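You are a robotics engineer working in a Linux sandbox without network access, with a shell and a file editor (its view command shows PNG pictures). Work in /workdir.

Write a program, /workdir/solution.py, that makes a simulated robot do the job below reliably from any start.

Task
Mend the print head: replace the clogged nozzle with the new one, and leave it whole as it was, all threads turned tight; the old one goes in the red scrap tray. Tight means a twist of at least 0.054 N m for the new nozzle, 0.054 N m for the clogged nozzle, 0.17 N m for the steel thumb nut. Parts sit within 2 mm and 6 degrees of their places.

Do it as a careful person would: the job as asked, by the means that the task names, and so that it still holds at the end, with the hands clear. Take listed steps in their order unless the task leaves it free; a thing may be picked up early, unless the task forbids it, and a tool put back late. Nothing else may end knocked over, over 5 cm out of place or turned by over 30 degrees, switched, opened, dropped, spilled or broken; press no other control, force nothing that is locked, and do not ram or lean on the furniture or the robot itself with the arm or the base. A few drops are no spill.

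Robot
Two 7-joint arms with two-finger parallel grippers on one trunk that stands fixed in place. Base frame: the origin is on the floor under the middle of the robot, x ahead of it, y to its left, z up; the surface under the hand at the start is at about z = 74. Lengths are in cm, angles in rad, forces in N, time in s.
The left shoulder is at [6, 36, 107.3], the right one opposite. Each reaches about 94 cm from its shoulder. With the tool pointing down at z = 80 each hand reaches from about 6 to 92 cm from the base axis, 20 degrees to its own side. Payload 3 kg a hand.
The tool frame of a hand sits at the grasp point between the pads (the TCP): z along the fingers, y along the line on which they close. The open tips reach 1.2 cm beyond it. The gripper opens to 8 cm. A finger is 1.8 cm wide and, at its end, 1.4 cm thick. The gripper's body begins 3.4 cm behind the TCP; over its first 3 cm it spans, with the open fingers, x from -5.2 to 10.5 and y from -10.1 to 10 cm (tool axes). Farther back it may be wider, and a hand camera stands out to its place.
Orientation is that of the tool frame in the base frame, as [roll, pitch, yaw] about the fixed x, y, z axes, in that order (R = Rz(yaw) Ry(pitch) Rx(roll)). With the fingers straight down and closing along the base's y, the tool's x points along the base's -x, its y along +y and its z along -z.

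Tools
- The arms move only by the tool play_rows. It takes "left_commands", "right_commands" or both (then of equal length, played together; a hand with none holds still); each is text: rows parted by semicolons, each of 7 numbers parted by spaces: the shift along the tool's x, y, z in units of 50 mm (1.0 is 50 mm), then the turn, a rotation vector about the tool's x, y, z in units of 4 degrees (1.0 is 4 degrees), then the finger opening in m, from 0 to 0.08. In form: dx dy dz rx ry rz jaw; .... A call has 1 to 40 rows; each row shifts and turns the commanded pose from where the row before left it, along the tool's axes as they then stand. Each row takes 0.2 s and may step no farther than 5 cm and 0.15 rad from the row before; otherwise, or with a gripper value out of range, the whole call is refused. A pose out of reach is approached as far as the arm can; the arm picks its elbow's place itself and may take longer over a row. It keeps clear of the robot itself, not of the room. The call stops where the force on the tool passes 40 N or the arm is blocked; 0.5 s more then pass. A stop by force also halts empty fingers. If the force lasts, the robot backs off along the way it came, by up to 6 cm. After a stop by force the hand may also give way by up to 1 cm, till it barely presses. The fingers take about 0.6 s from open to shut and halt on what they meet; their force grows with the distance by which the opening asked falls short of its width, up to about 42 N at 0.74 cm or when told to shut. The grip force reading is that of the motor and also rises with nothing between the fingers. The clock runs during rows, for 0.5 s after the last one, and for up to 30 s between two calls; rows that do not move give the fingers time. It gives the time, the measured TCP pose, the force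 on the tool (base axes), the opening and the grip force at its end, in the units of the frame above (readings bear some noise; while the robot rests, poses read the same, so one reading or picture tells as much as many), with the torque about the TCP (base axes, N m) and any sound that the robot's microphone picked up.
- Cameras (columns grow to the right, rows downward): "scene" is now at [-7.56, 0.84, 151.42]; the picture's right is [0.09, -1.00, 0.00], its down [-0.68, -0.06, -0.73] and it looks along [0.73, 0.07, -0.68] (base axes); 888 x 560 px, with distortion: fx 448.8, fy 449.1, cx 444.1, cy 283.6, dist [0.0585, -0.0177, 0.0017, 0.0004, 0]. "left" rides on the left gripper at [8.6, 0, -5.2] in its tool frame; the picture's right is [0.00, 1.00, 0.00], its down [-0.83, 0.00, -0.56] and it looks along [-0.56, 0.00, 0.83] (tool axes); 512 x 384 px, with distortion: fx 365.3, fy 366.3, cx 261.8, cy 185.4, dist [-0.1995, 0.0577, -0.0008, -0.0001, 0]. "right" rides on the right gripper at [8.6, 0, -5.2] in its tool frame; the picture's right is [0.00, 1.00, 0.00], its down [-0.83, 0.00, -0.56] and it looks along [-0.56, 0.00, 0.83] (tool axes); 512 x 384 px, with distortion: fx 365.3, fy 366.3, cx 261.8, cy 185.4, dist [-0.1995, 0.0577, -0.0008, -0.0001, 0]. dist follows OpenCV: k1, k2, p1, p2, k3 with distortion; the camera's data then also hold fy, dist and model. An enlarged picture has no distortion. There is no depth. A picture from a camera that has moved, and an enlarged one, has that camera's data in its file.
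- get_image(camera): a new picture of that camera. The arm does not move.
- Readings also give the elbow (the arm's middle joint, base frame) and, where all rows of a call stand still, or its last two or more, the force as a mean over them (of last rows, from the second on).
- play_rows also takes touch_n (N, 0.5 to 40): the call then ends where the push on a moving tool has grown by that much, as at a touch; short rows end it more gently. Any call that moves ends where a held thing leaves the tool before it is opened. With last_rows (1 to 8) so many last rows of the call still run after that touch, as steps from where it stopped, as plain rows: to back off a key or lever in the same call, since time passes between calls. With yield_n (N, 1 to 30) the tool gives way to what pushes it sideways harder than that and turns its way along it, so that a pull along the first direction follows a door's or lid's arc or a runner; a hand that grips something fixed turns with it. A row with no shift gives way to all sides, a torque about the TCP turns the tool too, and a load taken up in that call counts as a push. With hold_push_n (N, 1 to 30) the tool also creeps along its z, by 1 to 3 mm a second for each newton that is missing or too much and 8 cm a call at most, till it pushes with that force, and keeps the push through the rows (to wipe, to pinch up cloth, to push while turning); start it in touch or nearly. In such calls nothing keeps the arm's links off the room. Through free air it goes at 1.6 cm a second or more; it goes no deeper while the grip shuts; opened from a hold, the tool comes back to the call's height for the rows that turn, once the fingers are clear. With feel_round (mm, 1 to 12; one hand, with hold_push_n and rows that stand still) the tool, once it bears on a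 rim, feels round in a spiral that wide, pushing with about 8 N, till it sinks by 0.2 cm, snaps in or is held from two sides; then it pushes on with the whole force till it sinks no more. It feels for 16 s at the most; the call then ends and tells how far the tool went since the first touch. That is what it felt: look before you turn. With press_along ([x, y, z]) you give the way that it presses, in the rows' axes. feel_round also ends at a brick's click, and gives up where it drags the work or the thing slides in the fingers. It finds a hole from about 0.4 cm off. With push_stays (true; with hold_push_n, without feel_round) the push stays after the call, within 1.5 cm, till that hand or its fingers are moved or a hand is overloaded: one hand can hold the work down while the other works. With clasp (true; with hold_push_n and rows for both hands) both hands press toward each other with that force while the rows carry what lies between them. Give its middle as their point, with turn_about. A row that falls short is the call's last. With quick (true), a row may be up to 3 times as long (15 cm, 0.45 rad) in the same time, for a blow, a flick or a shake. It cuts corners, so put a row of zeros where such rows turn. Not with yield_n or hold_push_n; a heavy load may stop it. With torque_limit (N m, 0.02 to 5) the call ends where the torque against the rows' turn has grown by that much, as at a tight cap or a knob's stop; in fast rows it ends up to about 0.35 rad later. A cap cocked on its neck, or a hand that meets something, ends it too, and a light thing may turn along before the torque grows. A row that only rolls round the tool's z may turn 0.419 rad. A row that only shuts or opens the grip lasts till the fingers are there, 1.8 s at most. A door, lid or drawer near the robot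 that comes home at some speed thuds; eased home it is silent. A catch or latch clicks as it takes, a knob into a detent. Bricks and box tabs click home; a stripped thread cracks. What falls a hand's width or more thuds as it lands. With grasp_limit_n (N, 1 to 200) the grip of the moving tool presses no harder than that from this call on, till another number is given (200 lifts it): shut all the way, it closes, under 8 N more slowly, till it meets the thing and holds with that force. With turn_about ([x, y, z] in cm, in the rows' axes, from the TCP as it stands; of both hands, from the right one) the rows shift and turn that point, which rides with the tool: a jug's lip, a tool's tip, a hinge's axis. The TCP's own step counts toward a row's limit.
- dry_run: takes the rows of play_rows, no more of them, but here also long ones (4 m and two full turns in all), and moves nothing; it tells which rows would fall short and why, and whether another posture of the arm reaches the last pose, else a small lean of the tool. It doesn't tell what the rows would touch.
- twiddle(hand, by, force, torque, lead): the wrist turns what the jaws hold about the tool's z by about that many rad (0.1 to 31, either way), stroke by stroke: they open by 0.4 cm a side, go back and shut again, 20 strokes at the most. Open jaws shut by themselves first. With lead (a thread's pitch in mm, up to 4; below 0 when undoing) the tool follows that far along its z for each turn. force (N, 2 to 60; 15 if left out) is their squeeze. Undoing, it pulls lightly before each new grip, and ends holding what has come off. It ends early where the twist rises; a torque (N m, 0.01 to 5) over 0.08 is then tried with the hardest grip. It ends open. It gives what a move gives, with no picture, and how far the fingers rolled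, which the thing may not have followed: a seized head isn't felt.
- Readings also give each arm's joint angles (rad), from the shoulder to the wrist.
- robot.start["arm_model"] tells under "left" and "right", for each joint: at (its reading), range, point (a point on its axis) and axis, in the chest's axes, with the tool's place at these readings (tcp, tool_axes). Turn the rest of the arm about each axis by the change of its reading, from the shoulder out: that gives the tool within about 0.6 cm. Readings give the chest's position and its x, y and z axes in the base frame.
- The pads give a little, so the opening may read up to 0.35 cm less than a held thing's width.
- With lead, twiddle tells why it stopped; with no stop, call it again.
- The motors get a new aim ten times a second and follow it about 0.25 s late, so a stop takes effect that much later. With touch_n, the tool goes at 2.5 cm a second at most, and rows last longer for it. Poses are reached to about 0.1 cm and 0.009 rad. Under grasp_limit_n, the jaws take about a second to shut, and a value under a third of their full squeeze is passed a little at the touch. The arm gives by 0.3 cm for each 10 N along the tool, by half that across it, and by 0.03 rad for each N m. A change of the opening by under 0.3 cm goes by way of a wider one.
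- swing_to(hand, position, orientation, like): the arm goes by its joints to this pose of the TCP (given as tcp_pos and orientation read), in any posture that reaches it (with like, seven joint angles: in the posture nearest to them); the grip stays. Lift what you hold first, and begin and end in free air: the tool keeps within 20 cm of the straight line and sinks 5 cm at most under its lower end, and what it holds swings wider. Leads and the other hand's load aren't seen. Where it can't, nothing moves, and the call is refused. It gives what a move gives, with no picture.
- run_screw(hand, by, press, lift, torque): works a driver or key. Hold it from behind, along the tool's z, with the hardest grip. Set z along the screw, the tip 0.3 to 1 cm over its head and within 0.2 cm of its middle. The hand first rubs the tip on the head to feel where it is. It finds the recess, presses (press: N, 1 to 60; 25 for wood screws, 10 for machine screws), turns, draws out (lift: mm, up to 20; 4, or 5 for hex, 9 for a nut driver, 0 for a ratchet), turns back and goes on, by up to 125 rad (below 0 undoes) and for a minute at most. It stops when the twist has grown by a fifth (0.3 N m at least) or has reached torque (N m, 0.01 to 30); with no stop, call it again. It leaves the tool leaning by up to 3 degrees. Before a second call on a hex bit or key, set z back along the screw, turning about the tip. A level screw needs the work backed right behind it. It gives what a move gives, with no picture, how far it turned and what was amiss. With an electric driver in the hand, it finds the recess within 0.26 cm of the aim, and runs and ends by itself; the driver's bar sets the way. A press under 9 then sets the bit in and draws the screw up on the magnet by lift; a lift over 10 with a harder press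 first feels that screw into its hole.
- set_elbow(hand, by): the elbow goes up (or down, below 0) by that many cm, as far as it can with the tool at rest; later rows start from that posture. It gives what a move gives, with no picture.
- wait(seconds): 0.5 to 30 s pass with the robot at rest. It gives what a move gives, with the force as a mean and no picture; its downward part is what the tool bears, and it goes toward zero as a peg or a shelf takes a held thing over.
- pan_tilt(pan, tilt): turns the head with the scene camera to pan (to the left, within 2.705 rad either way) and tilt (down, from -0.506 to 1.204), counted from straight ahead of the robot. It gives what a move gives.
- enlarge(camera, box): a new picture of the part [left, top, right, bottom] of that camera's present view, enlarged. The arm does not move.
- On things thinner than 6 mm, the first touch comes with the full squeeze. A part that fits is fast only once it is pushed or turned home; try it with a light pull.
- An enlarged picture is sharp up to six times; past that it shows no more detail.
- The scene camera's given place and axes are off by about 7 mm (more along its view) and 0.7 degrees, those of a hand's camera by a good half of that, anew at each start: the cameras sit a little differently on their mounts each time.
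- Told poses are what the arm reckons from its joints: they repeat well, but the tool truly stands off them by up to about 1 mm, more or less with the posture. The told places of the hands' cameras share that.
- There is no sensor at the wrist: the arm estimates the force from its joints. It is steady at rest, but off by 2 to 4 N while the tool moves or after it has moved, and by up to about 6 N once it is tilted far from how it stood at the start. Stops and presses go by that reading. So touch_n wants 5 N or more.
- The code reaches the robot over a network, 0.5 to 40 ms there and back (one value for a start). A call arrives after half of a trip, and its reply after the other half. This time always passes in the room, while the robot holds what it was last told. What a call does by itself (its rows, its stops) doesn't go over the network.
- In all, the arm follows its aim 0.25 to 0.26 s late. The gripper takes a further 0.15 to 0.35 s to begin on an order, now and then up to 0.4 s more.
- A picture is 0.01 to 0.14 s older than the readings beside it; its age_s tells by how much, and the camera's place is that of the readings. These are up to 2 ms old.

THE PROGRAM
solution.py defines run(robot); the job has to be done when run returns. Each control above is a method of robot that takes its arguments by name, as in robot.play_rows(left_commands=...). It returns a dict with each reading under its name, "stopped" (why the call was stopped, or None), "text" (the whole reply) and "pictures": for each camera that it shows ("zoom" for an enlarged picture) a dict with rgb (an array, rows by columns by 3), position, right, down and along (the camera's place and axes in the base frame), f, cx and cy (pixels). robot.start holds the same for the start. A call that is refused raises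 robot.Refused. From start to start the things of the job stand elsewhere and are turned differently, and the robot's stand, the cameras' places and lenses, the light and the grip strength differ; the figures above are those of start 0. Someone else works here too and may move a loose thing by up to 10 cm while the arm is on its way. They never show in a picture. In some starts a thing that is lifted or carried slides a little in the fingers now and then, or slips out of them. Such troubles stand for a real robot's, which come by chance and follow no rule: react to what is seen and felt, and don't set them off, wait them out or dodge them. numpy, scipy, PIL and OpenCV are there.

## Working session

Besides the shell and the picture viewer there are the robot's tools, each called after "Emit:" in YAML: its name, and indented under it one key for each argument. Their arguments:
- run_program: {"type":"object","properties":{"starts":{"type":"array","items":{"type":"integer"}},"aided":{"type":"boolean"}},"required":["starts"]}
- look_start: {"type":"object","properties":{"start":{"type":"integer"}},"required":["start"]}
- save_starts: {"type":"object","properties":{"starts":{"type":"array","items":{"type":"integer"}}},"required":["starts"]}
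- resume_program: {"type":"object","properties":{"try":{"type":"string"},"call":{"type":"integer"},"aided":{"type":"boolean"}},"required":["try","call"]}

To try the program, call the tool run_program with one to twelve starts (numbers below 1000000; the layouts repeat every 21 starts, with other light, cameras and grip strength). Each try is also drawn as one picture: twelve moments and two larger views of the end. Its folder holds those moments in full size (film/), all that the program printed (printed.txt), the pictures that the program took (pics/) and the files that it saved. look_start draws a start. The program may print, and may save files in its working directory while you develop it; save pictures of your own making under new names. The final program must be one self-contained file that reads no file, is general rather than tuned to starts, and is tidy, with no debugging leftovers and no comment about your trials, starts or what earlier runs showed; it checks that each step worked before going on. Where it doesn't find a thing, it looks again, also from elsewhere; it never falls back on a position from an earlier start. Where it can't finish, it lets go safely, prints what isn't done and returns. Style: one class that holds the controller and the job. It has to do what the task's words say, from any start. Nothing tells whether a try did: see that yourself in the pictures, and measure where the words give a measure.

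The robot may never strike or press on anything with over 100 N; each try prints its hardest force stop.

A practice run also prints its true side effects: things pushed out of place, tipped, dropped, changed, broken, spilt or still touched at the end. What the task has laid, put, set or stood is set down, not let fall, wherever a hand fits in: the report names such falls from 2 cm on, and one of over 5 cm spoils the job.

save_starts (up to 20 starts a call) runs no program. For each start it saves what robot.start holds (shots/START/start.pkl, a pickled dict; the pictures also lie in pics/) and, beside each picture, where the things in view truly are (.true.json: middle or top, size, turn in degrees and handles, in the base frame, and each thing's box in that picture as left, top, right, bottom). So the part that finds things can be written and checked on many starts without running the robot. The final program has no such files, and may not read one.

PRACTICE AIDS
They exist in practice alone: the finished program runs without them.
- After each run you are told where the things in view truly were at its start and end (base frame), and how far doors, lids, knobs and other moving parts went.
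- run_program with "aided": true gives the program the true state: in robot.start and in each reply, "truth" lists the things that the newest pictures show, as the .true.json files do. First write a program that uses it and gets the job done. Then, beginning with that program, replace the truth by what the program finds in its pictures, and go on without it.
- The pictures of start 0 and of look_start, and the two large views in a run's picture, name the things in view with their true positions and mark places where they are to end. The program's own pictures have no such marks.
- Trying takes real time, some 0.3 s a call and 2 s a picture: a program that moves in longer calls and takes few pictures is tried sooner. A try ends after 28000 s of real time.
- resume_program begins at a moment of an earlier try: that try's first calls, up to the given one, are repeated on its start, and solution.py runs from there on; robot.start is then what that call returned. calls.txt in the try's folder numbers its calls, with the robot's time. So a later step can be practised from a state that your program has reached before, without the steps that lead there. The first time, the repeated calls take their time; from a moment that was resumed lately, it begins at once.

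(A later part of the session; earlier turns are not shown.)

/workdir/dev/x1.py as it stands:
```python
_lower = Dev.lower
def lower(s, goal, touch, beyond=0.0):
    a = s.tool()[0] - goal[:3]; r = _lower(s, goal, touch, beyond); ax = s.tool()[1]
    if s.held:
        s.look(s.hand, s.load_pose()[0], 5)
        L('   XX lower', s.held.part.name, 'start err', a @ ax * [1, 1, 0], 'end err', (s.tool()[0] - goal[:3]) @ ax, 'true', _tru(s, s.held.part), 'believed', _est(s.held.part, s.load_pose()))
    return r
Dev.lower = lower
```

```bash
cd /workdir; cat src/1_motion.py; cat dev/hook.py; cat dev/build.py; cat lab/lib.py; cat lab/t35.py; cat lab/t36.py
```

```text
class Repair:
    """The controller of both arms, what it knows of the bench, and the job."""

    def __init__(self, robot):
        self.robot, self.now = robot, robot.start
        self.lenses = {name: make_view(picture) for name, picture in robot.start['pictures'].items()}
        self.mounts = {hand: relative(self.tool(hand), self.lenses[hand].pose) for hand in SIDE}
        self.fixes = {name: np.zeros(6) for name in self.lenses}
        self.aim = {hand: self.tool(hand) for hand in SIDE}
        self.jaw = {hand: min(self.width(hand), 8.0) for hand in SIDE}
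        self.hand = None                        # the hand that is at work
        self.main = None                        # the hand that turns the threads
        self.calibrated = set()
        self.head = vec(0, 0, BENCH), np.eye(3)
        self.mounted = [OLD, COVER, DUCT, NUT]
        self.lies = {}                          # name: pose of each loose thing
        self.missing = {}                       # name: where a thing that has to be looked for was last
        self.ruled_out = []                     # places at which the thing that is looked for is not
        self.held = None                        # the part in the hand, its width and its pose in the tool frame
        self.misses = []                        # attitudes in which the hand failed to take the present part
        self.limits = {hand: [] for hand in SIDE}   # poses at which each arm has come to the end of a joint
        self.felt = np.zeros(3)                 # how far a thread's axis is felt to be from where it was seen
        self.heard = ''                         # the sounds since this was last cleared
        self.chart = None                       # free bench and heights of unknown things

    # ------------------------------------------------------------ moving

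    def tool(self, hand=None):
        hand = hand or self.hand
        return (vec(*self.now[hand + '_tcp_pos']),
                Rotation.from_euler('xyz', self.now[hand + '_orientation']).as_matrix())

    def width(self, hand=None):
        return self.now[(hand or self.hand) + '_gripper_width']

    def shoulder(self, hand):
        return vec(*self.now['chest position']) + vec(6, -36 * SIDE[hand], 0)

    def unwound(self, hand, position, yaw):
        """The yaw within half a turn of the middle of the wrist's range, and how far from it."""
        middle = heading(position - self.shoulder(hand)) + 50 * DEG * SIDE[hand]
        return middle + wrap(yaw - middle), abs(wrap(yaw - middle))

    def station(self):
        position, axes = self.aim[self.hand]
        yaw = self.unwound(self.hand, position, heading(axes[:, 1]) - np.pi / 2)[0]
        return station_at(position, yaw, np.arctan2(axes[2, 0], -axes[2, 2]), -np.arcsin(axes[2, 1]))

    def spare_reach(self, hand, station):
        position, axes = pose_of(station)
        arm = (position - 20.7 * axes[:, 2] - self.shoulder(hand)) @ axes
        return 71.9 - np.hypot(arm[2], np.hypot(*arm[:2]) - 8.8)

    def reachable(self, station, hand=None):
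        """The pose of a station, leaning a little toward the shoulder where the arm would be stretched."""
        (position, axes), hand = pose_of(station), hand or self.hand
        lean = np.clip((0.6 - self.spare_reach(hand, station)) / 20, 0, 3 * DEG)
        return position, turn(-lean * turn(heading(position - self.shoulder(hand)) * UP)[:, 1]) @ axes

    def play(self, stations, jaws=None, **options):
        """Goes through the stations, with one row for each unless that is too long; tells whether it got to the end."""
        rows = []
        for station, jaw in zip(stations, np.broadcast_to(self.jaw[self.hand] if jaws is None else jaws, len(stations))):
            start, goal = self.aim[self.hand], self.reachable(station)
            shift, spin = relative(start, goal)
            spin = Rotation.from_matrix(spin).as_rotvec()
            count = int(max(np.linalg.norm(shift) / 4.9,
                            np.linalg.norm(spin) / (0.415 if np.hypot(*spin[:2]) < 1e-6 else 0.148))) + 1
            for k in range(count):
                numbers = np.r_[shift @ turn(spin * k / count) / count / 5, spin / count / (4 * DEG), jaw / 100]
                rows.append(' '.join('%.5f' % number for number in numbers.round(5) + 0.0))
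            self.aim[self.hand], self.jaw[self.hand] = goal, jaw
        for first in range(0, len(rows), 40):
            self.now = self.robot.play_rows(**{self.hand + '_commands': ';'.join(rows[first:first + 40])}, **options)
            self.heard += self.now.get('heard') or ''
            short = [why for key, why in self.now.items() if 'out of reach' in key]
            stopped = self.now['stopped'] or short
            if stopped:
                self.aim[self.hand] = self.tool()
            if any('at its end' in why for why in short):
                self.limits[self.hand].append(self.tool())
            if self.dropped() or stopped:
                return False
        return True

    def dropped(self):
        """Notices that the part has slipped out of the fingers."""
        if not self.held or self.width() > min(self.held.width, self.held.part.width) - 0.3:
            return False
        self.now = self.robot.wait(seconds=1.5)
        if self.width() > 0.3:
            return False
        self.missing[self.held.part.name] = to_world(self.load_pose(), self.held.part.grip)
        self.held = None
        return True

    def load_pose(self):
        return compose(self.tool(), self.held.pose)

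    def glide(self, goal, step=3.0, **options):
        return self.play(between(self.station(), goal, step), **options)

    def believe_reading(self, gain=0.8):
        """Moves the aim toward the reading, so that the next row makes up for the arm's lag."""
        aim, (position, axes) = self.aim[self.hand], self.tool()
        spin = Rotation.from_matrix(aim[1].T @ axes).as_rotvec()
        self.aim[self.hand] = aim[0] + gain * (position - aim[0]), aim[1] @ turn(gain * spin)

    def settle(self, goal, within=0.06):
        for _ in range(2):
            position, axes = self.tool()
            if np.linalg.norm(position - goal[:3]) < within and angle_between(axes, self.reachable(goal)[1]) < within / 6:
                break
            self.believe_reading()
            self.glide(goal)

    def lower(self, goal, touch, beyond=0.0):
        """Goes down to the goal and a little beyond, or till a touch; gives the height above the goal."""
        for _ in range(3):
            before, held = self.tool()[0][2], self.held
            arrived = self.glide(raised(goal, -beyond), 0.25 if beyond else 0.5, touch_n=touch)
            left = self.tool()[0][2] - goal[2]
            if arrived or left < 0.15 or before - self.tool()[0][2] < 0.1 or self.held is not held:
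                break
            if 'passed its limit' in (self.now['stopped'] or ''):
                break
        return left

    def press(self, stations, force, **options):
        """Goes through the stations while the tool keeps pushing down."""
        self.play(stations, hold_push_n=force, press_along=(-UP @ self.tool()[1]).round(4).tolist(), **options)
        self.aim[self.hand] = self.tool()

    def set_jaw(self, opening, force=None):
        self.play([self.station()], opening, **({'grasp_limit_n': force} if force else {}))

    def take_over(self, hand):
        """Puts this hand to work, after the other has gone out of the way."""
        if self.hand not in (None, hand):
            self.rest()
        self.hand = hand

    def rest(self):
        self.travel(station_at(self.shoulder(self.hand) + vec(32, -4 * SIDE[self.hand], 3)))

    # ------------------------------------------------------------ keeping clear

    def bodies(self, without=None):
        head = [(assembly([part for part in self.mounted if part is not without]), self.head)] if self.chart else []
        return head + [(THINGS[name], pose) for name, pose in self.lies.items() if THINGS[name] is not without]

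    def obstacles(self, opening, without=None, load=False):
        hand, bodies = gripper(round(opening, 1)), self.bodies(without)
        points = wire(hand, 0.5)
        if load and self.held:
            points = np.vstack([points, to_world(self.held.pose, wire(self.held.part, 0.5))])
        cloud = np.vstack([to_world(pose, wire(thing, 0.3)) for thing, pose in bodies] or [0 * UP])
        return Record(hand=hand, points=points, bodies=bodies, cloud=cloud)

    def room(self, pose, obstacles):
        """The gaps from the hand to the known things, to the bench, and to what the chart holds."""
        points = to_world(pose, obstacles.points)
        low = points[points[:, 2] < self.head[0][2] + 11]
        gaps = [3.0]
        if len(low):
            near = obstacles.cloud[np.linalg.norm(obstacles.cloud - pose[0], axis=1) < 14]
            gaps += [distance(obstacles.hand.solids, to_local(pose, near)).min(initial=3)]
            gaps += [distance(thing.solids, to_local(place, low)).min() for thing, place in obstacles.bodies]
        return min(gaps), points[:, 2].min() - self.head[0][2], self.charted_gap(points).min()

    def strain(self, hand, station):
        """How much a station asks of the arm; one that it cannot reach is infinitely far."""
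        (position, axes), spare = pose_of(station), self.spare_reach(hand, station)
        twist = self.unwound(hand, position, station[3])[1]
        if spare < -0.4 or twist > 155 * DEG:
            return np.inf
        return (0.3 * max(0, 1.5 - spare) + 3 * max(0, twist - 2.3)
                + sum(10 * max(0, 1 - angle_between(axes, limit[1]) / 0.6 - np.linalg.norm(position - limit[0]) / 40)
                      for limit in self.limits[hand]))

    def choose(self, options, obstacles, least=30):
        """The best of (cost, hand, station, extra) once the cramp, which is the want of room and reach, is added.

        The way down to the station has to be clear as well.
        """
        best = None
        for cost, hand, station, extra in sorted(options, key=lambda option: option[0]):
            if cost >= least:
                break
            station[3] = self.unwound(hand, station[:3], station[3])[0]
            cramp = strain = self.strain(hand, station)
            gaps = np.full(3, np.inf)
            for height in (0, 2, 4):
                if cost + cramp < least:
                    gaps = np.minimum(gaps, self.room(self.reachable(drawn_back(station, height), hand), obstacles))
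                    cramp = strain + np.maximum(0, (0.9, 0.15, 1.3) - gaps) ** (2, 1, 2) @ (5, 40, 2)
            if cost + cramp < least:
                least = cost + cramp
                best = Record(hand=hand, station=station, extra=extra, cost=least, cramp=cramp, known=gaps[0],
                              gap=gaps[:2].min())
        return best

    def travel(self, goal):
        """Goes to a station by the lowest way that is clear, turning the hand where there is room for it."""
        start, obstacles = self.station(), self.obstacles(self.width(), load=True)

        def gap(station):
            known, bench, charted = self.room(self.reachable(station), obstacles)
            return min(known, bench + 0.5, charted, self.spare_reach(self.hand, station) + 1.5, 1.5)

        top = max(start[2], goal[2])
        bends = [start + (goal - start) * (share if start[2] == top else 1 - share) for share in (0.3, 0.5, 0.7)]
        routes = [[goal]] + [[np.r_[bend[:2], top, bend[3:]], goal] for bend in bends]
        for back in (0, 6, 14):
            for height in (0, 1.5, 3, 7, 13):
                level = max(top, min(top, self.head[0][2] + 16) + height)
                ends = [np.r_[end[:2], level, end[3:]] for end in (start, goal)]
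                hub = min(ends, key=lambda end: np.linalg.norm(end[:2] - self.shoulder(self.hand)[:2]))[:3]
                hub = hub + back * turn(heading(self.shoulder(self.hand) - hub) * UP)[:, 0]
                routes.append([ends[0], np.r_[hub, start[3:]], np.r_[hub, goal[3:]], ends[1], goal])
        wanted, best = min(gap(start), gap(goal)) - 0.1, (-np.inf, None)
        for route in routes:
            legs = [(a, b) for a, b in zip([start] + route, route) if np.abs(a - b).max() > 1e-6]
            worst = min((gap(station) for leg in legs for station in between(*leg, 1.5, 0.15)), default=np.inf)
            if worst > best[0] + 0.05:
                best = worst, legs
            if worst >= wanted:
                break
        way = [station for leg in best[1] for station in between(*leg, 2.0 if self.held else 4.0)]
        if way and not self.play(way):
            return False
        self.settle(goal, 0.15)
        return True

    def charted_gap(self, points):
        """The distance from each point to the space that unknown things may fill; below 0 inside it."""
        if self.chart is None:
            return np.full(len(points), 3.0)
        return map_coordinates(self.chart.field, ((points - self.chart.corner) / CELL).T, order=1, cval=3.0)

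    def draw_chart(self, view):
        """Marks the free bench and the space that the things on it may fill, as the head camera sees them."""
        known = [(assembly(self.mounted), self.head)] + [(THINGS[name], pose) for name, pose in self.lies.items()]
        bare, height_at = skyline(view, known, self.head[0])
        corner = self.head[0] - vec(44, 48, 1)
        cells = corner + CELL * np.moveaxis(np.mgrid[:int(88 / CELL), :int(96 / CELL), :1][..., 0], 0, -1)
        heights = height_at(cells)[..., None]
        filled = (np.arange(-1, 32, CELL) < heights) & (heights > 0)
        field = np.where(filled, 0.5 - distance_transform_edt(filled), distance_transform_edt(~filled) - 0.5) * CELL
        self.chart = Record(view=view, bare=bare, corner=corner, field=np.float16(np.minimum(field, 3)).astype(np.float32))

    def levels(self, thing, view, pixel):
        """The heights of the faces that could bear the thing if it is seen at this pixel."""
        levels = [self.head[0][2]]
        for body, pose in self.bodies(thing) if hasattr(thing, 'width') else ():
            for solid in body.solids[(body.solids[:, 2:4] + body.solids[:, 4:5]).min(1) > 0.7]:
                level = pose[0][2] + solid[7]
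                spot = to_local(pose, on_plane(view, pixel, level + 1.2))
                if distance(solid[None], spot - 1.2 * UP) < 0.8 and distance(body.solids, spot - 0.7 * UP) > 0:
                    levels.append(level)
        return levels


# ================= dev harness =================
import pickle as _pk, time as _t, traceback as _tb, base64 as _b64, zlib as _z, sys as _sys
np.set_printoptions(precision=2, suppress=True, linewidth=200)
_log = open('log.txt', 'w')
def L(*a):
    print(*a, file=_log); _log.flush()
def _short(x):
    if not x: return ''
    return 'TOUCH' if 'as much as was as' in x else 'SLIP' if 'left the tool' in x else x[:200]
class Proxy:
    def __init__(s, robot, n0=0):
        s.__dict__.update(r=robot, n=n0, truth={}, t=0, job=None)
    def __getattr__(s, name):
        f = getattr(s.r, name)
        if name in ('start', 'Refused'): return f
        def g(**kw):
            o = f(**kw); s.n += 1; s.t = o.get('time', s.t)
            if 'truth' in o and o.get('pictures'):
                s.truth = {}
                for t in o['truth']:
                    if 'centre' in t or 'top' in t: s.truth[t['name']] = t
            if name == 'play_rows':
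                h = 'left' if 'left_commands' in kw else 'right'
                odd = {k: v for k, v in o.items() if k in ('heard',) or 'reach' in k}
                if o['stopped'] or odd or VERBOSE:
                    L('   #%d t%.0f' % (s.n, s.t), _sys._getframe(3).f_code.co_name, _sys._getframe(4).f_code.co_name, o[h+'_tcp_pos'], 'F', o[h+'_wrist_force'], 'w', o[h+'_gripper_width'], 'T', o[h+'_torque'][2], _short(o['stopped']), str(odd)[:400] if odd else '')
            return o
        return g
_TN = {'thumb nut': 'steel thumb nut', 'heater cover': 'silicone heater cover', 'scrap tray': 'red scrap tray'}
def _tru(job, thing):
    t = job.robot.truth.get(_TN.get(thing.name, thing.name))
    return t and (t.get('centre', t.get('top')), t.get('yaw'), t.get('tilt'))
def _est(thing, pose):
    c = to_world(pose, vec(0.45, -0.8, 1) if thing is DUCT else thing.solids[:, 7].max() / 2 * UP)
    return '%s yaw %.0f tilt %.1f' % (c, heading(pose[1][:, 0]) / DEG - 90, np.arccos(np.clip(pose[1][2, 2], -1, 1)) / DEG)
_search, _fit, _knurl = search, fit, knurl
_J = []
def search(view, thing, poses, radius):
    r = _search(view, thing, poses, radius); who = _sys._getframe(1).f_code.co_name
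    if who not in ('scan', 'locate', 'judged', '<listcomp>'): L('      search', who.replace('close_look', 'close_look' if radius > 0.1 else 'verify'), thing.name, '%.2f' % r[0])
    return r
def fit(views, thing, pose, *a, **k):
    r = _fit(views, thing, pose, *a, **k); job = _J[0]; who = _sys._getframe(1).f_code.co_name.replace('<genexpr>', 'look')
    if who in ('judged', '<listcomp>'): return r
    if who == 'check_load' and a[-1][0] < 0.13: return r
    L('      fit', who, thing.name, 'v%s' % getattr(views[-1], 'id', '?'), '%.2f' % r[0], 'moved', to_world(r[1], thing.grip) - to_world(pose, thing.grip),
      _est(thing, r[1]), 'TRUE', _tru(job, thing))
    _pk.dump((thing, pose, r[1], a, k, views[-1].pose, views[-1].blockers), open('fit_%s_%s.pkl' % (getattr(views[-1], 'id', 'x'), thing.name.split()[0]), 'wb'))
    return r
_best = locate
def locate(views, part, rough, floor):
    r = _best(views, part, rough, floor); L('      stance', part.name, [v.id for v in views], '%.2f' % r[0], _est(part, r[1]), 'axis', r[1][1][:, 2], 'TRUE', _tru(_J[0], part))
    _pk.dump((part.name, rough, [v.id for v in views], [v.blockers for v in views]), open('stance_%d.pkl' % views[-1].id, 'wb')); return r
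def knurl(view, part, pose):
    r = _knurl(view, part, pose); L('      knurl %.3f %.0f' % (abs(r), np.angle(r) / DEG)); return r
class Dev(Repair):
    def look(s, camera, point=None, half=0.0):
        v = Repair.look(s, camera, point, half); v.id = s.robot.n
        _pk.dump(dict(jpg=cv2.imencode('.png', v.rgb[..., ::-1])[1], told=v.told, tool=v.tool, f=v.f, centre=v.centre, fix=s.fixes[camera].copy(), camera=camera,
                      blockers=v.blockers, truth=s.robot.truth, head=s.head, mounted=[p.name for p in s.mounted], lies=dict(s.lies), held=s.held,
                      who=_sys._getframe(1).f_code.co_name, now={k: x for k, x in s.now.items() if k not in ('pictures', 'truth', 'text')}), open('view_%d.pkl' % v.id, 'wb'))
        return v
    def scan(s, view, thing, *a, **k):
        r = Repair.scan(s, view, thing, *a, **k)
        L('      scan', thing.name, 'v%s' % view.id, len(r), ['%.2f %s' % (sc, _est(thing, p)) for sc, p in r[:3]], 'TRUE', _tru(s, thing)); return r
    def choose(s, options, obstacles, *a):
        t = _t.time(); r = Repair.choose(s, options, obstacles, *a)
        if _sys._getframe(1).f_code.co_name != 'plan_makeshift' and _sys._getframe(2).f_code.co_name != 'with_next_grasp' and (len(options) > 500 or _sys._getframe(1).f_code.co_name != 'best'): L('    choose', _sys._getframe(1).f_code.co_name, len(options), r and '%s %s yaw %.0f pitch %.0f roll %.0f cost %.2f room %s spare %.1f' % (r.hand, r.station[:3], r.station[3] / DEG, r.station[4] / DEG, r.station[5] / DEG, r.cost, np.array(s.room(s.reachable(r.station, r.hand), obstacles)), s.spare_reach(r.hand, r.station)), '%.1fs' % (_t.time() - t))
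        return r
    def plan_makeshift(s, part, least):
        r = Repair.plan_makeshift(s, part, least)
        if r: L('    MAKESHIFT', r.hand, r.station[:3], r.station[3:] / DEG, 'open %.1f cost %.1f' % (r.extra, r.cost), np.array(s.room(s.reachable(r.station, r.hand), s.obstacles(r.extra, part))))
        return r
def _trace(name):
    def f(s, *a, **k):
        L('  >', name, '#%d t%.0f' % (s.robot.n, s.robot.t), *[x.name for x in a if hasattr(x, 'name')])
        r = getattr(Repair, name)(s, *a, **k)
        if name == 'calibrate' or name == 'touch_head': L('    fix', s.fixes[s.hand][:3], s.fixes[s.hand][3:] / DEG, 'head', s.head[0], '%.2f' % (heading(s.head[1][:, 0]) / DEG))
        if name == 'check_load' and s.held: L('      load', _est(s.held.part, s.load_pose()))
        if isinstance(r, (bool, np.bool_, float)): L('  <', name, r)
        return r
    setattr(Dev, name, f)
for _n in 'calibrate touch_head find examine miss pick_up park set_in scrap unscrew tighten pull_off follows lower press drag let_go close_on seen_seated may_stay check_load put_aside'.split():
    if hasattr(Repair, _n): _trace(_n)
def _events():
    x = open('log.txt').read()
    print({k: x.count(v) for k, v in dict(drops='DROPPED', injected='INJECT', finds='> find', misses='> miss', parks='> park', setins='> set_in', makeshifts='MAKESHIFT', presses='> press', reach='out of reach').items() if v in x})
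def _dropped(s):
    r = Repair.dropped(s)
    if r: L('  DROPPED', '#%d' % s.robot.n, s.missing)
    return r
Dev.dropped = _dropped
_count = {}
def _play(s, stations, jaws=None, **o):
    if s.held and _sys._getframe(1).f_code.co_name == 'travel': L('    carry', s.held.part.name, len(stations), 'top %.0f' % max(x[2] for x in stations))
    if DROPS and s.held and not o and len(stations) > 4 and jaws is None and _sys._getframe(1).f_code.co_name == 'travel':
        part = s.held.part
        if _count.get(part.name, 0) < 2 and _J[1].random() < DROPS:
            _count[part.name] = _count.get(part.name, 0) + 1
            k = int(_J[1].integers(0, len(stations) - 1)); way = list(stations[:k + 3])
            way += [way[-1]] * (k + 9 - len(way))
            L('  INJECT', part.name, way[k][:3])
            Repair.play(s, way, [0] * k + [part.opening + 0.5] * 3 + [0] * 6)
            return False
    return Repair.play(s, stations, jaws, **o)
Dev.play = _play
def _state(job):
    d = {k: v for k, v in vars(job).items() if k != 'robot'}
    d['mounted'] = [p.name for p in job.mounted]; d['now'] = None
    return d
def run(robot):
    px = Proxy(robot, RESUME[2] if RESUME else 0); t0 = _t.time()
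    if RESUME:
        job = Dev.__new__(Dev); vars(job).update(_pk.loads(_z.decompress(_b64.b64decode(RESUME[0])))); job.robot = px; job.now = robot.start
        job.mounted = [THINGS[n] for n in job.mounted]
        if job.aim is None:
            job.now = px.wait(seconds=0.5); job.aim = {h: job.tool(h) for h in SIDE}; job.jaw = {h: min(job.width(h), 8.0) for h in SIDE}
    else: job = Dev(px)
    _J[:] = [job, np.random.default_rng(int(abs(robot.start['left_tcp_pos'][0]) * 1000) + SEED)]
    for i, (name, step) in enumerate(job.steps()):
        if RESUME and i < RESUME[1]: continue
        if i >= UNTIL: break
        L('==', i, name, '#%d t%.0f real %.0f' % (px.n, px.t, _t.time() - t0))
        _pk.dump((px.n, _state(job)), open('state_%d.pkl' % i, 'wb'))
        try: step()
        except Exception as e:
            L(_tb.format_exc()); print('FAILED', name, '#%d' % px.n, repr(e)[:150]); _events(); job.give_up(); return
    if EXTRA: EXTRA(job)
    _events(); print('done #%d t%.0f real %.0f' % (px.n, px.t, _t.time() - t0))
"""build.py [final] | [until=N] [verbose] [resume=runs/xxx:step] [extra=file]"""
import sys,glob,pickle,zlib,base64
a=dict(x.split('=') if '=' in x else (x,1) for x in sys.argv[1:])
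src=''.join(open(f).read() for f in sorted(glob.glob('/workdir/src/[0-9]_*.py')))
if 'final' not in a:
    res=None
    if 'resume' in a:
        d,i=a['resume'].split(':'); n,st=pickle.load(open(f'/workdir/{d}/state_{i}.pkl','rb'))
        if 'view' in a:
            n=int(a['view']); w=pickle.load(open(f'/workdir/{d}/view_{n}.pkl','rb')); import numpy as np
            st.update(lies=w['lies'],mounted=w['mounted'],head=w['head'],held=None,hand=w['camera'],aim=None)
            name,rough=pickle.load(open(f'/workdir/{d}/stance_{n}.pkl','rb'))[:2]; st['missing']={name:rough}; st['lies'].pop(name,None)
        st.setdefault('heard','')
        for v in list(st['lenses'].values())+([st['chart'].view] if st['chart'] else []):
            for k in('masks','hsv','tone'): vars(v).pop(k,None)
            v.rgb=v.rgb*0
        res=(base64.b64encode(zlib.compress(pickle.dumps(st))).decode(),int(i),n); print('resume at call',n)
    src+=f"\nRESUME={res!r}\nUNTIL={a.get('until',99)}\nVERBOSE={'verbose' in a}\nEXTRA=None\nDROPS={a.get('drops',0)}\nSEED={a.get('seed',0)}\n"+open('/workdir/dev/hook.py').read()
    if 'extra' in a: src+=open(a['extra']).read()
open('/workdir/solution.py','w').write(src); compile(src,'s','exec')
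import pickle,time,sys
exec(open('/workdir/src/0_head.py').read())
np.set_printoptions(precision=2,suppress=True,linewidth=160)
def load(f): return pickle.load(open(f,'rb'))
def draw(v,thing,pose,im=None,s=2,col=(0,255,0),step=.12):
    if im is None: im=cv2.resize(np.ascontiguousarray(v.rgb[...,::-1]),None,fx=s,fy=s,interpolation=cv2.INTER_CUBIC)
    P,T=visible_edges(v,thing,pose,step)
    for u in project(v,to_world(pose,P)):
        if np.abs(u).max()<5000: cv2.circle(im,tuple(np.round(((u+.5)*s-.5)*16).astype(int)),12,col,-1,cv2.LINE_AA,4)
    return im
def sheet(ims,cols,out='/workdir/tmp/m.png'):
    h=max(i.shape[0] for i in ims); w=max(i.shape[1] for i in ims)
    W=np.zeros((h*((len(ims)+cols-1)//cols),w*cols,3),np.uint8)
    for k,i in enumerate(ims): W[k//cols*h:k//cols*h+i.shape[0],k%cols*w:k%cols*w+i.shape[1]]=i
    cv2.imwrite(out,W)
def tr(T,n):
    for t in T:
        if n in t['name'] and ('centre' in t or 'top' in t): return t
import glob
def V(path):
    d=load(path); rgb=cv2.imdecode(d['jpg'],1)[...,::-1].copy()
    v=Record(rgb=rgb,tone=cv2.GaussianBlur(np.sqrt(rgb.astype(np.float32)),(0,0),1),tool=d['tool'],told=d['told'],f=d['f'],centre=d['centre'],blockers=d['blockers'],d=d)
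    return corrected(v,d['fix'])
def job(run,step):
    g=globals()
    if 'Repair' not in g: exec(''.join(open(f).read() for f in sorted(glob.glob('/workdir/src/[1-9]_*.py'))),g)
    n,st=load(f'/workdir/runs/{run}/state_{step}.pkl'); j=Repair.__new__(Repair); vars(j).update(st); j.mounted=[THINGS[k] for k in j.mounted]
    j.now={'chest position':[0,0,107.3]}
    return j
def chartim(j,x0=55,x1=115,y0=-55,y1=45,s=10):
    X,Y=np.meshgrid(np.arange(x1,x0,-1/s),np.arange(y1,y0,-1/s),indexing='ij')
    h=j.heights(np.c_[X.ravel(),Y.ravel(),0*X.ravel()]).reshape(X.shape)
    im=cv2.applyColorMap(np.uint8(np.clip(h*16,0,255)),cv2.COLORMAP_TURBO)
    return im,lambda p:(int((y1-p[1])*s),int((x1-p[0])*s))
exec(open('/workdir/lab/lib.py').read())
import re,os
def cases(pats,name='thumb nut',tname='steel thumb nut'):
    out=[]
    for d in sorted(sum((glob.glob('runs/'+a) for a in pats),[])):
        if not os.path.exists(d+'/state_1.pkl'): continue
        log=open(d+'/log.txt').read(); seen=set()
        for n in re.findall(r'scan %s v(\d+)'%name,log):
            try: w=load(f'{d}/view_{n}.pkl')
            except: continue
            if w['who'] not in('outlooks',): continue
            t=w['truth'].get(tname)
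            if not t or t['centre'][2]<73: continue
            v=V(f'{d}/view_{n}.pkl'); c=vec(*t['centre']); u=project(v,c)
            if (u<12).any() or (u>vec(*v.rgb.shape[1::-1])-12).any(): continue
            j=job(d[5:],1); j.head=w['head']; j.mounted=[THINGS[k] for k in w['mounted']]; j.lies=w['lies']
            if hidden(v.blockers+j.bodies(THINGS[name]),v.pose[0],c[None]+0.5*UP)[0]: continue
            key=(tuple(np.round(c)),w['camera']=='scene',len([k for k in seen if k[0]==tuple(np.round(c))])<3 and n)
            if key in seen: continue
            seen.add(key); out.append((d[5:]+':'+n,j,v,c))
    return out
if __name__=='__main__':
  for key,j,v,c in cases(sys.argv[1:]):
    t0=time.time(); b=behind(v,j.bodies(NUT)); S=seeds(b,NUT,75.4); u=project(v,c); s=pixels_per_cm(v,c)
    near=[k for k,p in enumerate(S) if np.linalg.norm(p-u)<1.2*s]
    r=j.scan(v,NUT); hit=[k for k,(sc,p) in enumerate(r) if np.linalg.norm(project(v,to_world(p,NUT.grip))-u)<1.0*s]
    ways=[placed(NUT,on_plane(v,u,c[2]),sp) for sp in orientations(NUT,NUT.tilts)]
    print(key,v.d['camera'][0],c,'seeds',len(S),'near',near[:3],'rank',hit[:1],'top %.2f'%(r[0][0] if r else 0),'at truth %.2f'%search(b,NUT,ways,0.9)[0],'%.0fs'%(time.time()-t0),flush=True)
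exec(open('/workdir/lab/lib.py').read())
ims=[]
for a in ('042_start73:354','042_start44:375','040_start64:392'):
    run,n=a.split(':'); j=job(run,1); v=V(f'runs/{run}/view_{n}.pkl'); e=j.chart.view
    print(v.rgb.shape,e.rgb.shape,v.f,e.f,v.centre,e.centre, v.told[0]-e.told[0], angle_between(v.told[1],e.told[1]))
    M=np.array([[v.f/e.f,0,v.centre[0]-e.centre[0]*v.f/e.f],[0,v.f/e.f,v.centre[1]-e.centre[1]*v.f/e.f]])
    w=cv2.warpAffine(e.tone,M,v.rgb.shape[1::-1]); d=v.tone-w; d-=cv2.GaussianBlur(d,(0,0),12)
    d=np.abs(d).mean(-1); print(np.percentile(d,[50,90,99]))
    ims+=[v.rgb[...,::-1],cv2.cvtColor(np.uint8(np.clip(d*300,0,255)),cv2.COLOR_GRAY2BGR)]
sheet(ims,2)
```

```bash
cd /workdir; cat dev/ed.py; cat tmp/x1.py; sed -i 's/run,n=a.split/rn,n=a.split/; s/job(run,1)/job(rn,1)/; s/runs\/{run}/runs\/{rn}/' lab/t36.py; python3 lab/t36.py
```

```text
import re
class F:
    def __init__(s,n): s.n='/workdir/src/'+n; s.t=open(s.n).read()
    def rep(s,a,b,count=1):
        assert a in s.t,('missing',a[:70]); assert count!=1 or s.t.count(a)==1,('many',a[:70]); s.t=s.t.replace(a,b); return s
    def fn(s,name,new):
        """replace a whole def"""
        m=re.search(r'^( *)def %s\('%name,s.t,re.M); assert m,name
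        ind=m.group(1); e=re.search(r'\n\n+(?= {0,%d}\S)'%len(ind),s.t[m.end():])
        end=m.end()+e.start() if e else len(s.t.rstrip('\n'))
        s.t=s.t[:m.start()]+new.strip('\n')+s.t[end:]; return s
    def save(s): open(s.n,'w').write(s.t)

def _exp(self):
    part = self.held.part
    thread, over = part.turns * part.lead, part.entry + 0.5
    yaw = self.choose(self.seatings(thread, YAWS), self.obstacles(part.opening)).station[3]
    for nudge in [(0.1, 0), (0, 0), (-0.1, 0), (-0.2, 0), (0.2, 0), (0.3, 0), (0.4, 0), (0.1, 0.15), (0.1, -0.2), (0, 0)]:
        self.travel(self.seating(over, yaw))
        view = self.look(self.hand, self.seat(part, over)[0], 3.5 + 0.4 * part.size)
        self.check_load(view); self.check_head(view)
        above, station = (self.seating(rise, yaw) + station_at(turn(yaw * UP)[:, :2] @ nudge) for rise in (over - 0.2, thread))
        self.glide(above, 1.0); self.settle(above, 0.04)
        left = self.lower(station, 5, 0.4)
        self.look(self.hand); t0 = _tru(self, part); p0 = self.tool()[0]; tt = self.robot.t
        self.press([self.station()] * 2, 6, feel_round=3)
        why = self.now['stopped']; F = self.now[self.hand + '_wrist_force']
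        self.look(self.hand)
        print(nudge, 'left %.2f' % left, t0, '->', _tru(self, part), 'moved', (self.tool()[0] - p0) @ turn(yaw * UP), 'F', F, '%.1fs' % (self.robot.t - tt), (why or '')[30:90])
        if nudge == (0, 0) and _J[2:]: break
        if nudge == (0, 0): _J.append(1)
        self.glide(raised(self.station(), 1.5), 0.3)
    self.let_go(); self.look(self.hand); print(_tru(self, part))
    raise RuntimeError('end')
Dev.set_in = _exp
Dev.give_up = lambda s: None
(562, 888, 3) (562, 888, 3) 1005.6 1007.6 [ 77.  171.8] [ 76.6 172.8] [ 0.02 -0.01  0.  ] 9.543773294257714e-05
[0.06 0.24 1.32]
(562, 888, 3) (562, 888, 3) 1063.6 1062.6 [456.4 222. ] [457.5 221.1] [-0.01  0.    0.  ] 0.00010868041919712052
[0.04 0.14 0.53]
(562, 888, 3) (562, 888, 3) 1060.9 1059.0 [346.2 272. ] [347.3 270.3] [0. 0. 0.] 9.020562075079402e-17
[0.05 0.17 0.61]
```

View /workdir/tmp/m.png

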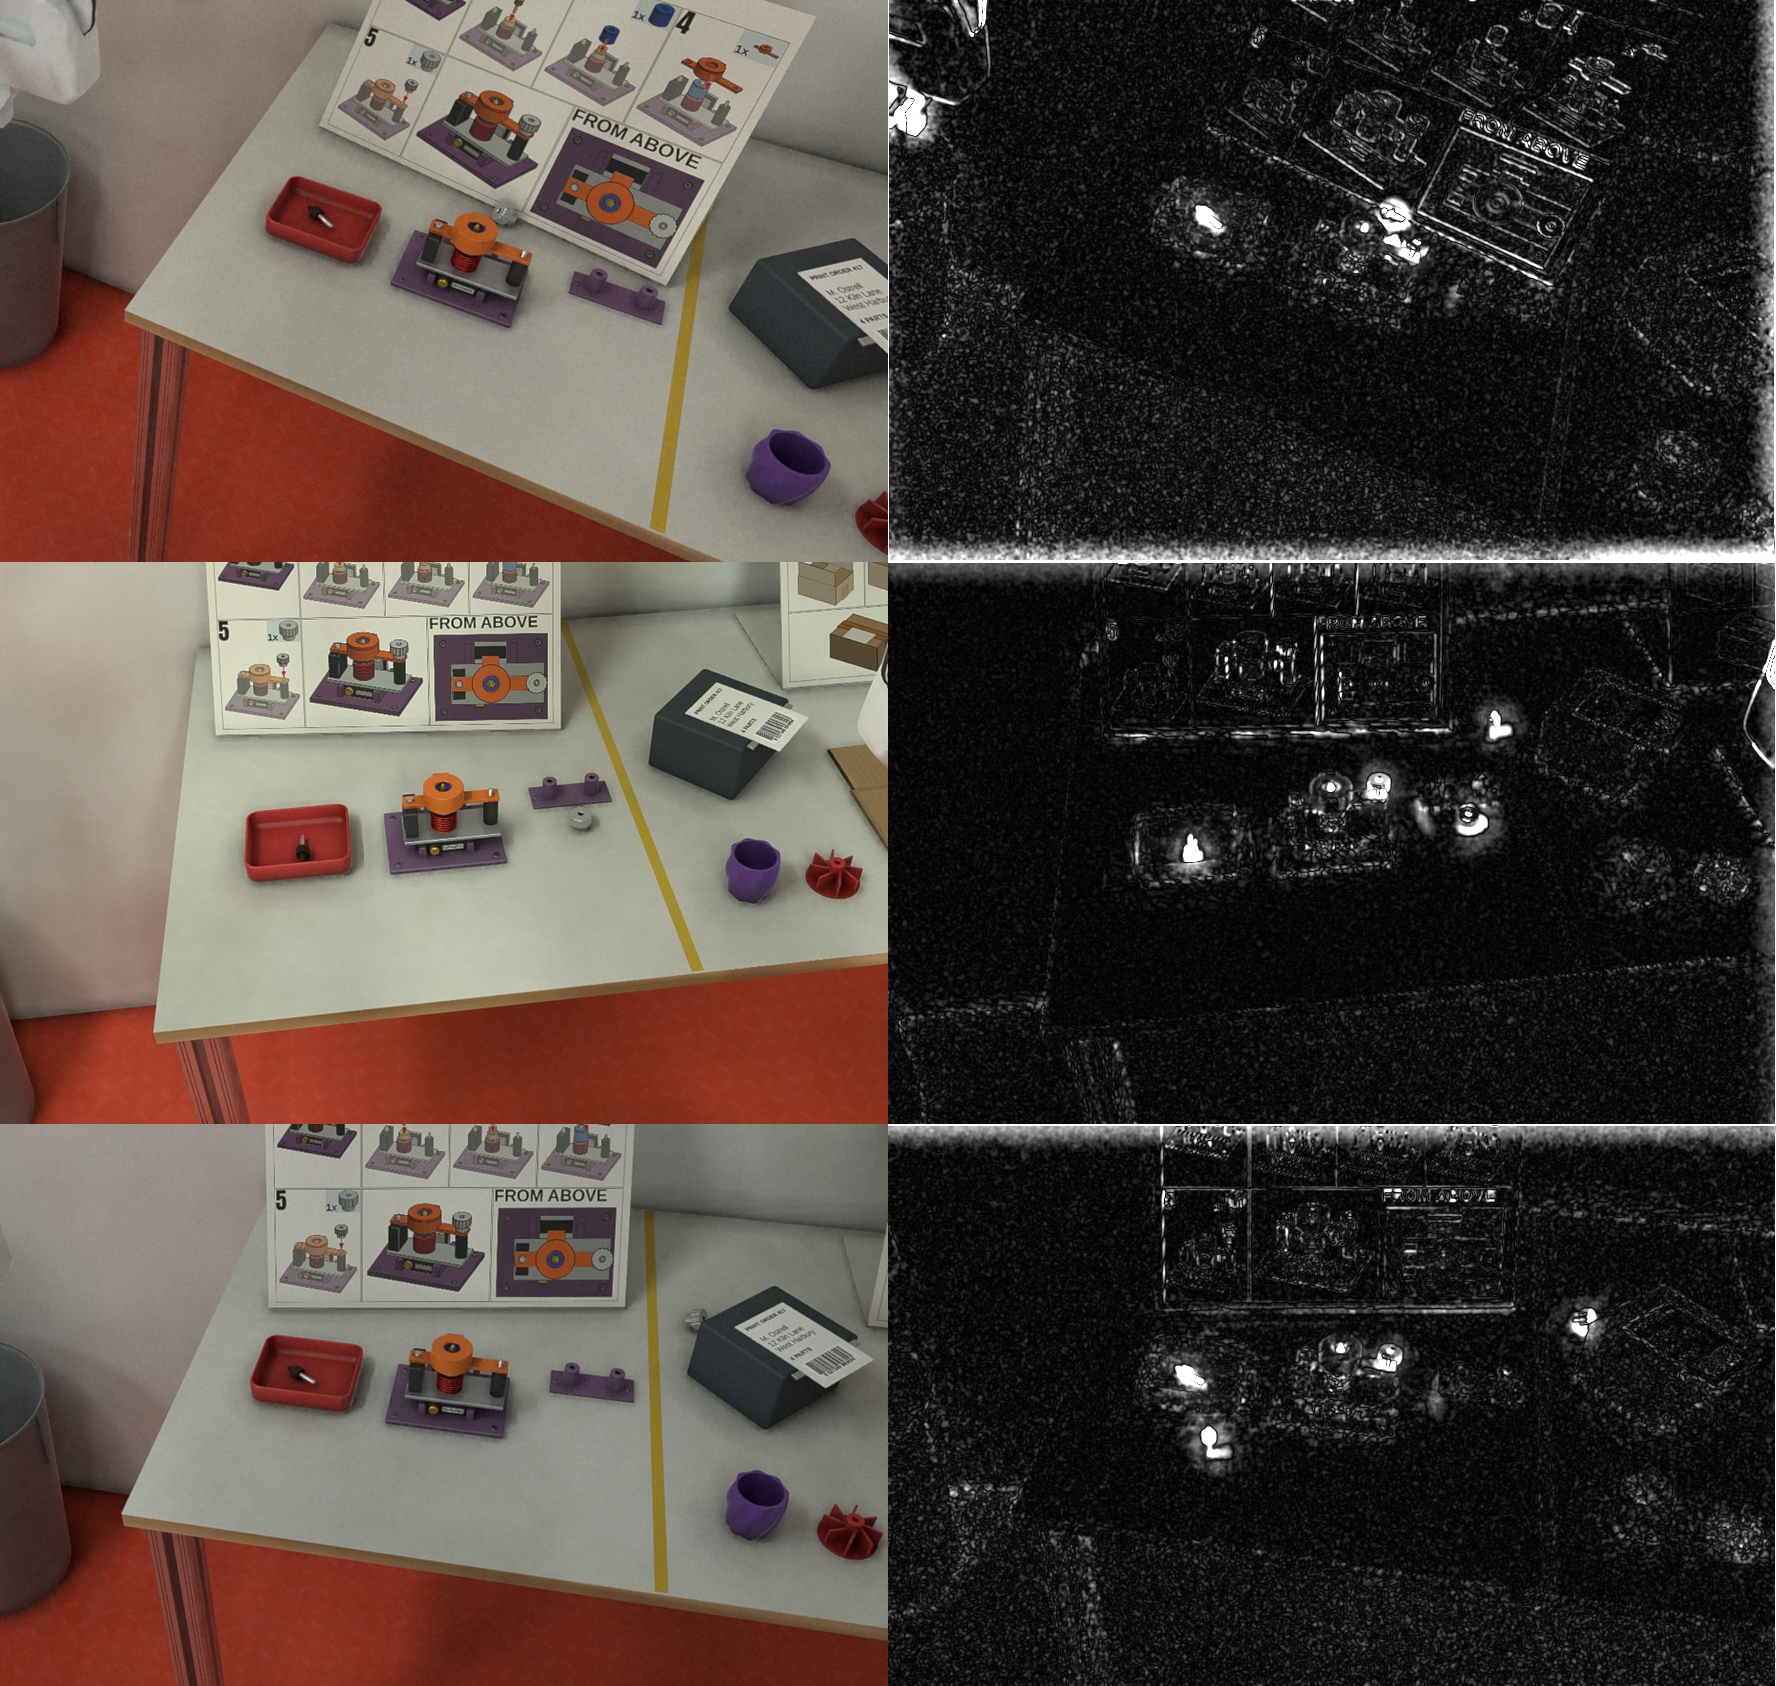

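```bash
cd /workdir; ls runs | tail -5; cat runs/043*/printed.txt | head -30; cat lab/t31.py; python3 lab/t31.py 'thumb nut' '04*' | tail -45
```

```text
042_start71
042_start72
042_start73
042_start74
043_start73
(0.1, 0) left -0.07 ([76.0, 1.0, 82.0], 43.0, 0) -> ([76.0, 1.0, 82.0], 43.0, 0) moved [-0.02  0.05 -0.04] F [-1.3, -0.4, -0.3] 13.9s it sank and bears again, or is held from two sides; the comm
(0, 0) left 0.08 ([76.2, 1.2, 82.3], 44.0, 1) -> ([76.0, 1.0, 82.0], 42.0, 0) moved [ 0.23 -0.03 -0.2 ] F [0.8, -1.1, -1.2] 5.7s it sank and bears again, or is held from two sides; the comm
(-0.1, 0) left 0.09 ([76.1, 1.2, 82.3], 43.0, 1) -> ([76.0, 1.0, 82.0], 44.0, 0) moved [ 0.12  0.03 -0.24] F [-2.4, 0.6, -0.2] 5.9s it sank and bears again, or is held from two sides; the comm
(-0.2, 0) left 0.05 ([76.2, 1.4, 82.3], 45.0, 1) -> ([76.0, 1.0, 82.0], 43.0, 0) moved [ 0.37  0.03 -0.2 ] F [-1.4, 0.9, 0.1] 7.4s it sank and bears again, or is held from two sides; the comm
(0.2, 0) left -0.14 ([76.0, 1.0, 82.0], 44.0, 0) -> ([76.0, 1.0, 82.0], 44.0, 0) moved [-0.   -0.01 -0.01] F [0.8, -0.3, 0.6] 2.7s it sank and bears again, or is held from two sides; the comm
(0.3, 0) left -0.19 ([76.0, 1.0, 82.0], 45.0, 0) -> ([76.0, 1.0, 82.0], 45.0, 0) moved [ 0.    0.   -0.01] F [-2.3, 1.1, -0.6] 3.9s it sank and bears again, or is held from two sides; the comm
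(0.4, 0) left -0.20 ([76.0, 1.0, 82.0], 45.0, 0) -> ([76.0, 1.0, 82.0], 45.0, 0) moved [-0.   -0.01  0.  ] F [0.8, 0.7, -0.5] 2.9s it sank and bears again, or is held from two sides; the comm
(0.1, 0.15) left -0.04 ([76.2, 1.0, 82.2], 45.0, 0) -> ([76.0, 1.0, 82.0], 46.0, 0) moved [ 0.17 -0.21 -0.18] F [-1.6, 0.8, 0.1] 5.8s it sank and bears again, or is held from two sides; the comm
(0.1, -0.2) left -0.05 ([75.9, 1.2, 82.2], 45.0, 1) -> ([76.0, 1.0, 82.0], 45.0, 0) moved [ 0.08  0.21 -0.02] F [-1.3, 0.5, -0.8] 1.7s it sank and bears again, or is held from two sides; the comm
(0, 0) left -0.01 ([76.0, 1.0, 82.0], 46.0, 0) -> ([76.0, 1.0, 82.0], 45.0, 0) moved [-0.01 -0.   -0.02] F [-1.3, 0.1, -0.5] 5.8s it sank and bears again, or is held from two sides; the comm
([76.0, 1.0, 82.0], 45.0, 0)
FAILED put on the thumb nut #392 RuntimeError('end')
{'presses': 10}
import re,glob,sys,numpy as np
name=sys.argv[1]
for d in sorted(sum((glob.glob('runs/'+a) for a in sys.argv[2:]),[])):
    try: L=open(d+'/log.txt').read().split('\n')
    except: continue
    for i,l in enumerate(L):
        if 'fit check_load '+name in l:
            blk=L[i:i+22]; out=[]
            m=re.search(r'v(\d+) ([\d.]+) moved \[.*?\] \[(.*?)\].*TRUE \(\[(.*?)\]',l)
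            if not m: continue
            true=np.array(eval(m.group(4))); est=np.array(m.group(3).split(),float); hd=None; left=None; seen=None; F=''
            for b in blk[1:]:
                if 'fit check_load' in b: break
                k=re.search(r'load \[(.*?)\]',b)
                if k and 'fit' not in b: est=np.array(k.group(1).split(),float)
                k=re.search(r'fit check_head.*? ([\d.]+) moved \[.*?\] \[(.*?)\]',b)
                if k and hd is None: hd=np.array(k.group(2).split(),float); hs=k.group(1)
                k=re.search(r'< lower (\S+)',b)
                if k and left is None: left=float(k.group(1))
                k=re.search(r'glide lower \[.*?\] F (\[.*?\])',b)
                if k and left is None: F+=k.group(1)
                k=re.search(r'fit seen_seated.*? ([\d.]+) moved.*TRUE (.*)',b)
                if k and seen is None: seen=k.group(1)+' '+k.group(2)
            import pickle
            try:
                w=open(d+'/view_%s.pkl'%m.group(1),'rb'); 
            except: pass
            first=re.search(r'TRUE \(\[(.*?)\]',[x for x in L if 'seen_seated heater' in x or 'seen_seated new' in x][-1]) if any('seen_seated new' in x for x in L) else None
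            ax=np.array(eval(first.group(1))) if first else None
            off=(true-est)[:2]-(ax-hd)[:2] if ax is not None and hd is not None else None
            print(d[5:],m.group(1),'off',None if off is None else off.round(2),'dz %.2f'%(true-est)[2],'left',None if left is None else round(left,2),F,seen)
040_start47 374 off [ 0.02 -0.06] dz 0.12 left -0.1 [1.4, 1.3, -1.1] 0.82 ([63.6, -19.8, 82.0], 41.0, 0)
040_start52 658 off [-0.02  0.01] dz -0.01 left 0.01 [2.4, 2.1, 3.0] 0.78 ([76.0, 1.0, 82.0], 39.0, 0)
040_start54 489 off [-0.04 -0.09] dz -0.02 left -0.02 [0.4, -0.1, 0.8] 0.80 ([70.7, -12.7, 82.0], 55.0, 0)
040_start64 337 off [0.09 0.1 ] dz 0.08 left 0.07 [-0.3, -1.2, -3.6] 0.34 ([94.9, -20.4, 75.1], -34.0, 60)
040_start65 308 off [-0.1  -0.18] dz 0.17 left 0.11 [-1.7, -0.5, 1.0] 0.24 ([71.0, -25.8, 74.9], -32.0, 180)
040_start65 417 off [ 0.01 -0.06] dz 0.22 left -0.24 [-3.1, 1.3, 1.5] 0.79 ([76.0, -14.0, 82.0], 155.0, 0)
040_start66 359 off [-0.01 -0.02] dz 0.03 left -0.03 [-0.9, -0.2, 2.5] 0.82 ([76.0, -9.0, 82.0], 119.0, 0)
040_start67 314 off [-0.08 -0.09] dz 0.02 left -0.05 [-0.4, 0.3, 1.2] 0.84 ([76.0, -4.0, 82.0], -13.0, 0)
040_start68 256 off [ 0.01 -0.05] dz 0.00 left 0.01 [1.0, 1.9, 2.1] 0.76 ([63.6, -19.8, 82.0], 37.0, 0)
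040_start69 271 off [ 0.02 -0.09] dz -0.10 left -0.05 [1.7, -0.7, 0.4] 0.77 ([76.0, -4.0, 82.0], 4.0, 0)
042_start44 397 off [-0.1   0.12] dz -0.03 left -0.01 [-0.6, 0.4, 2.1] 0.85 ([76.0, -14.0, 82.0], -90.0, 0)
042_start64 398 off [-0.06  0.01] dz -0.08 left 0.02 [-0.1, -1.5, -0.2] 0.92 ([76.0, 1.0, 82.0], -65.0, 0)
042_start70 413 off [0.03 0.14] dz 0.06 left -0.09 [-0.2, -0.1, -0.3] 0.82 ([76.0, 6.0, 82.0], 3.0, 0)
042_start71 362 off [-0.02 -0.1 ] dz -0.04 left -0.06 [-0.4, 1.3, -0.9] 0.81 ([70.7, -12.7, 82.0], 24.0, 0)
042_start72 397 off [0.12 0.06] dz 0.05 left -0.01 [-1.4, -0.5, 2.0] 0.84 ([76.0, 6.0, 82.0], -12.0, 0)
042_start73 297 off [0.05 0.12] dz 0.05 left 0.08 [-0.7, -0.1, -0.1] 0.07 ([88.2, 3.8, 75.1], -43.0, 64)
042_start74 377 off [0.05 0.17] dz 0.07 left 0.07 [0.2, 1.7, 0.2] 0.73 ([76.0, 1.0, 82.0], -3.0, 0)
042_start74 543 off [-0.05  0.18] dz 0.03 left -0.0 [-0.7, -0.2, 2.1] 0.87 ([76.0, 1.0, 82.0], 31.0, 0)
043_start73 296 off None dz 0.01 left -0.07 [-1.3, 0.4, -0.8] None
043_start73 306 off None dz -0.02 left 0.08 [-0.3, 0.3, -1.7] None
043_start73 316 off None dz 0.06 left 0.09 [-0.7, 0.1, 0.1] None
043_start73 327 off None dz 0.06 left 0.05 [-0.7, 0.8, -0.6] None
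043_start73 335 off None dz 0.03 left -0.14 [-1.1, -0.9, -0.6] None
043_start73 345 off None dz 0.04 left -0.19 [-0.4, 0.1, -1.0] None
043_start73 355 off None dz 0.09 left -0.2 [-2.6, 2.3, 0.2] None
043_start73 365 off None dz 0.19 left -0.04 [0.1, 0.1, -0.8] None
043_start73 373 off None dz 0.17 left -0.05  None
043_start73 383 off None dz 0.07 left -0.01 [0.2, -0.8, -0.7] None
```

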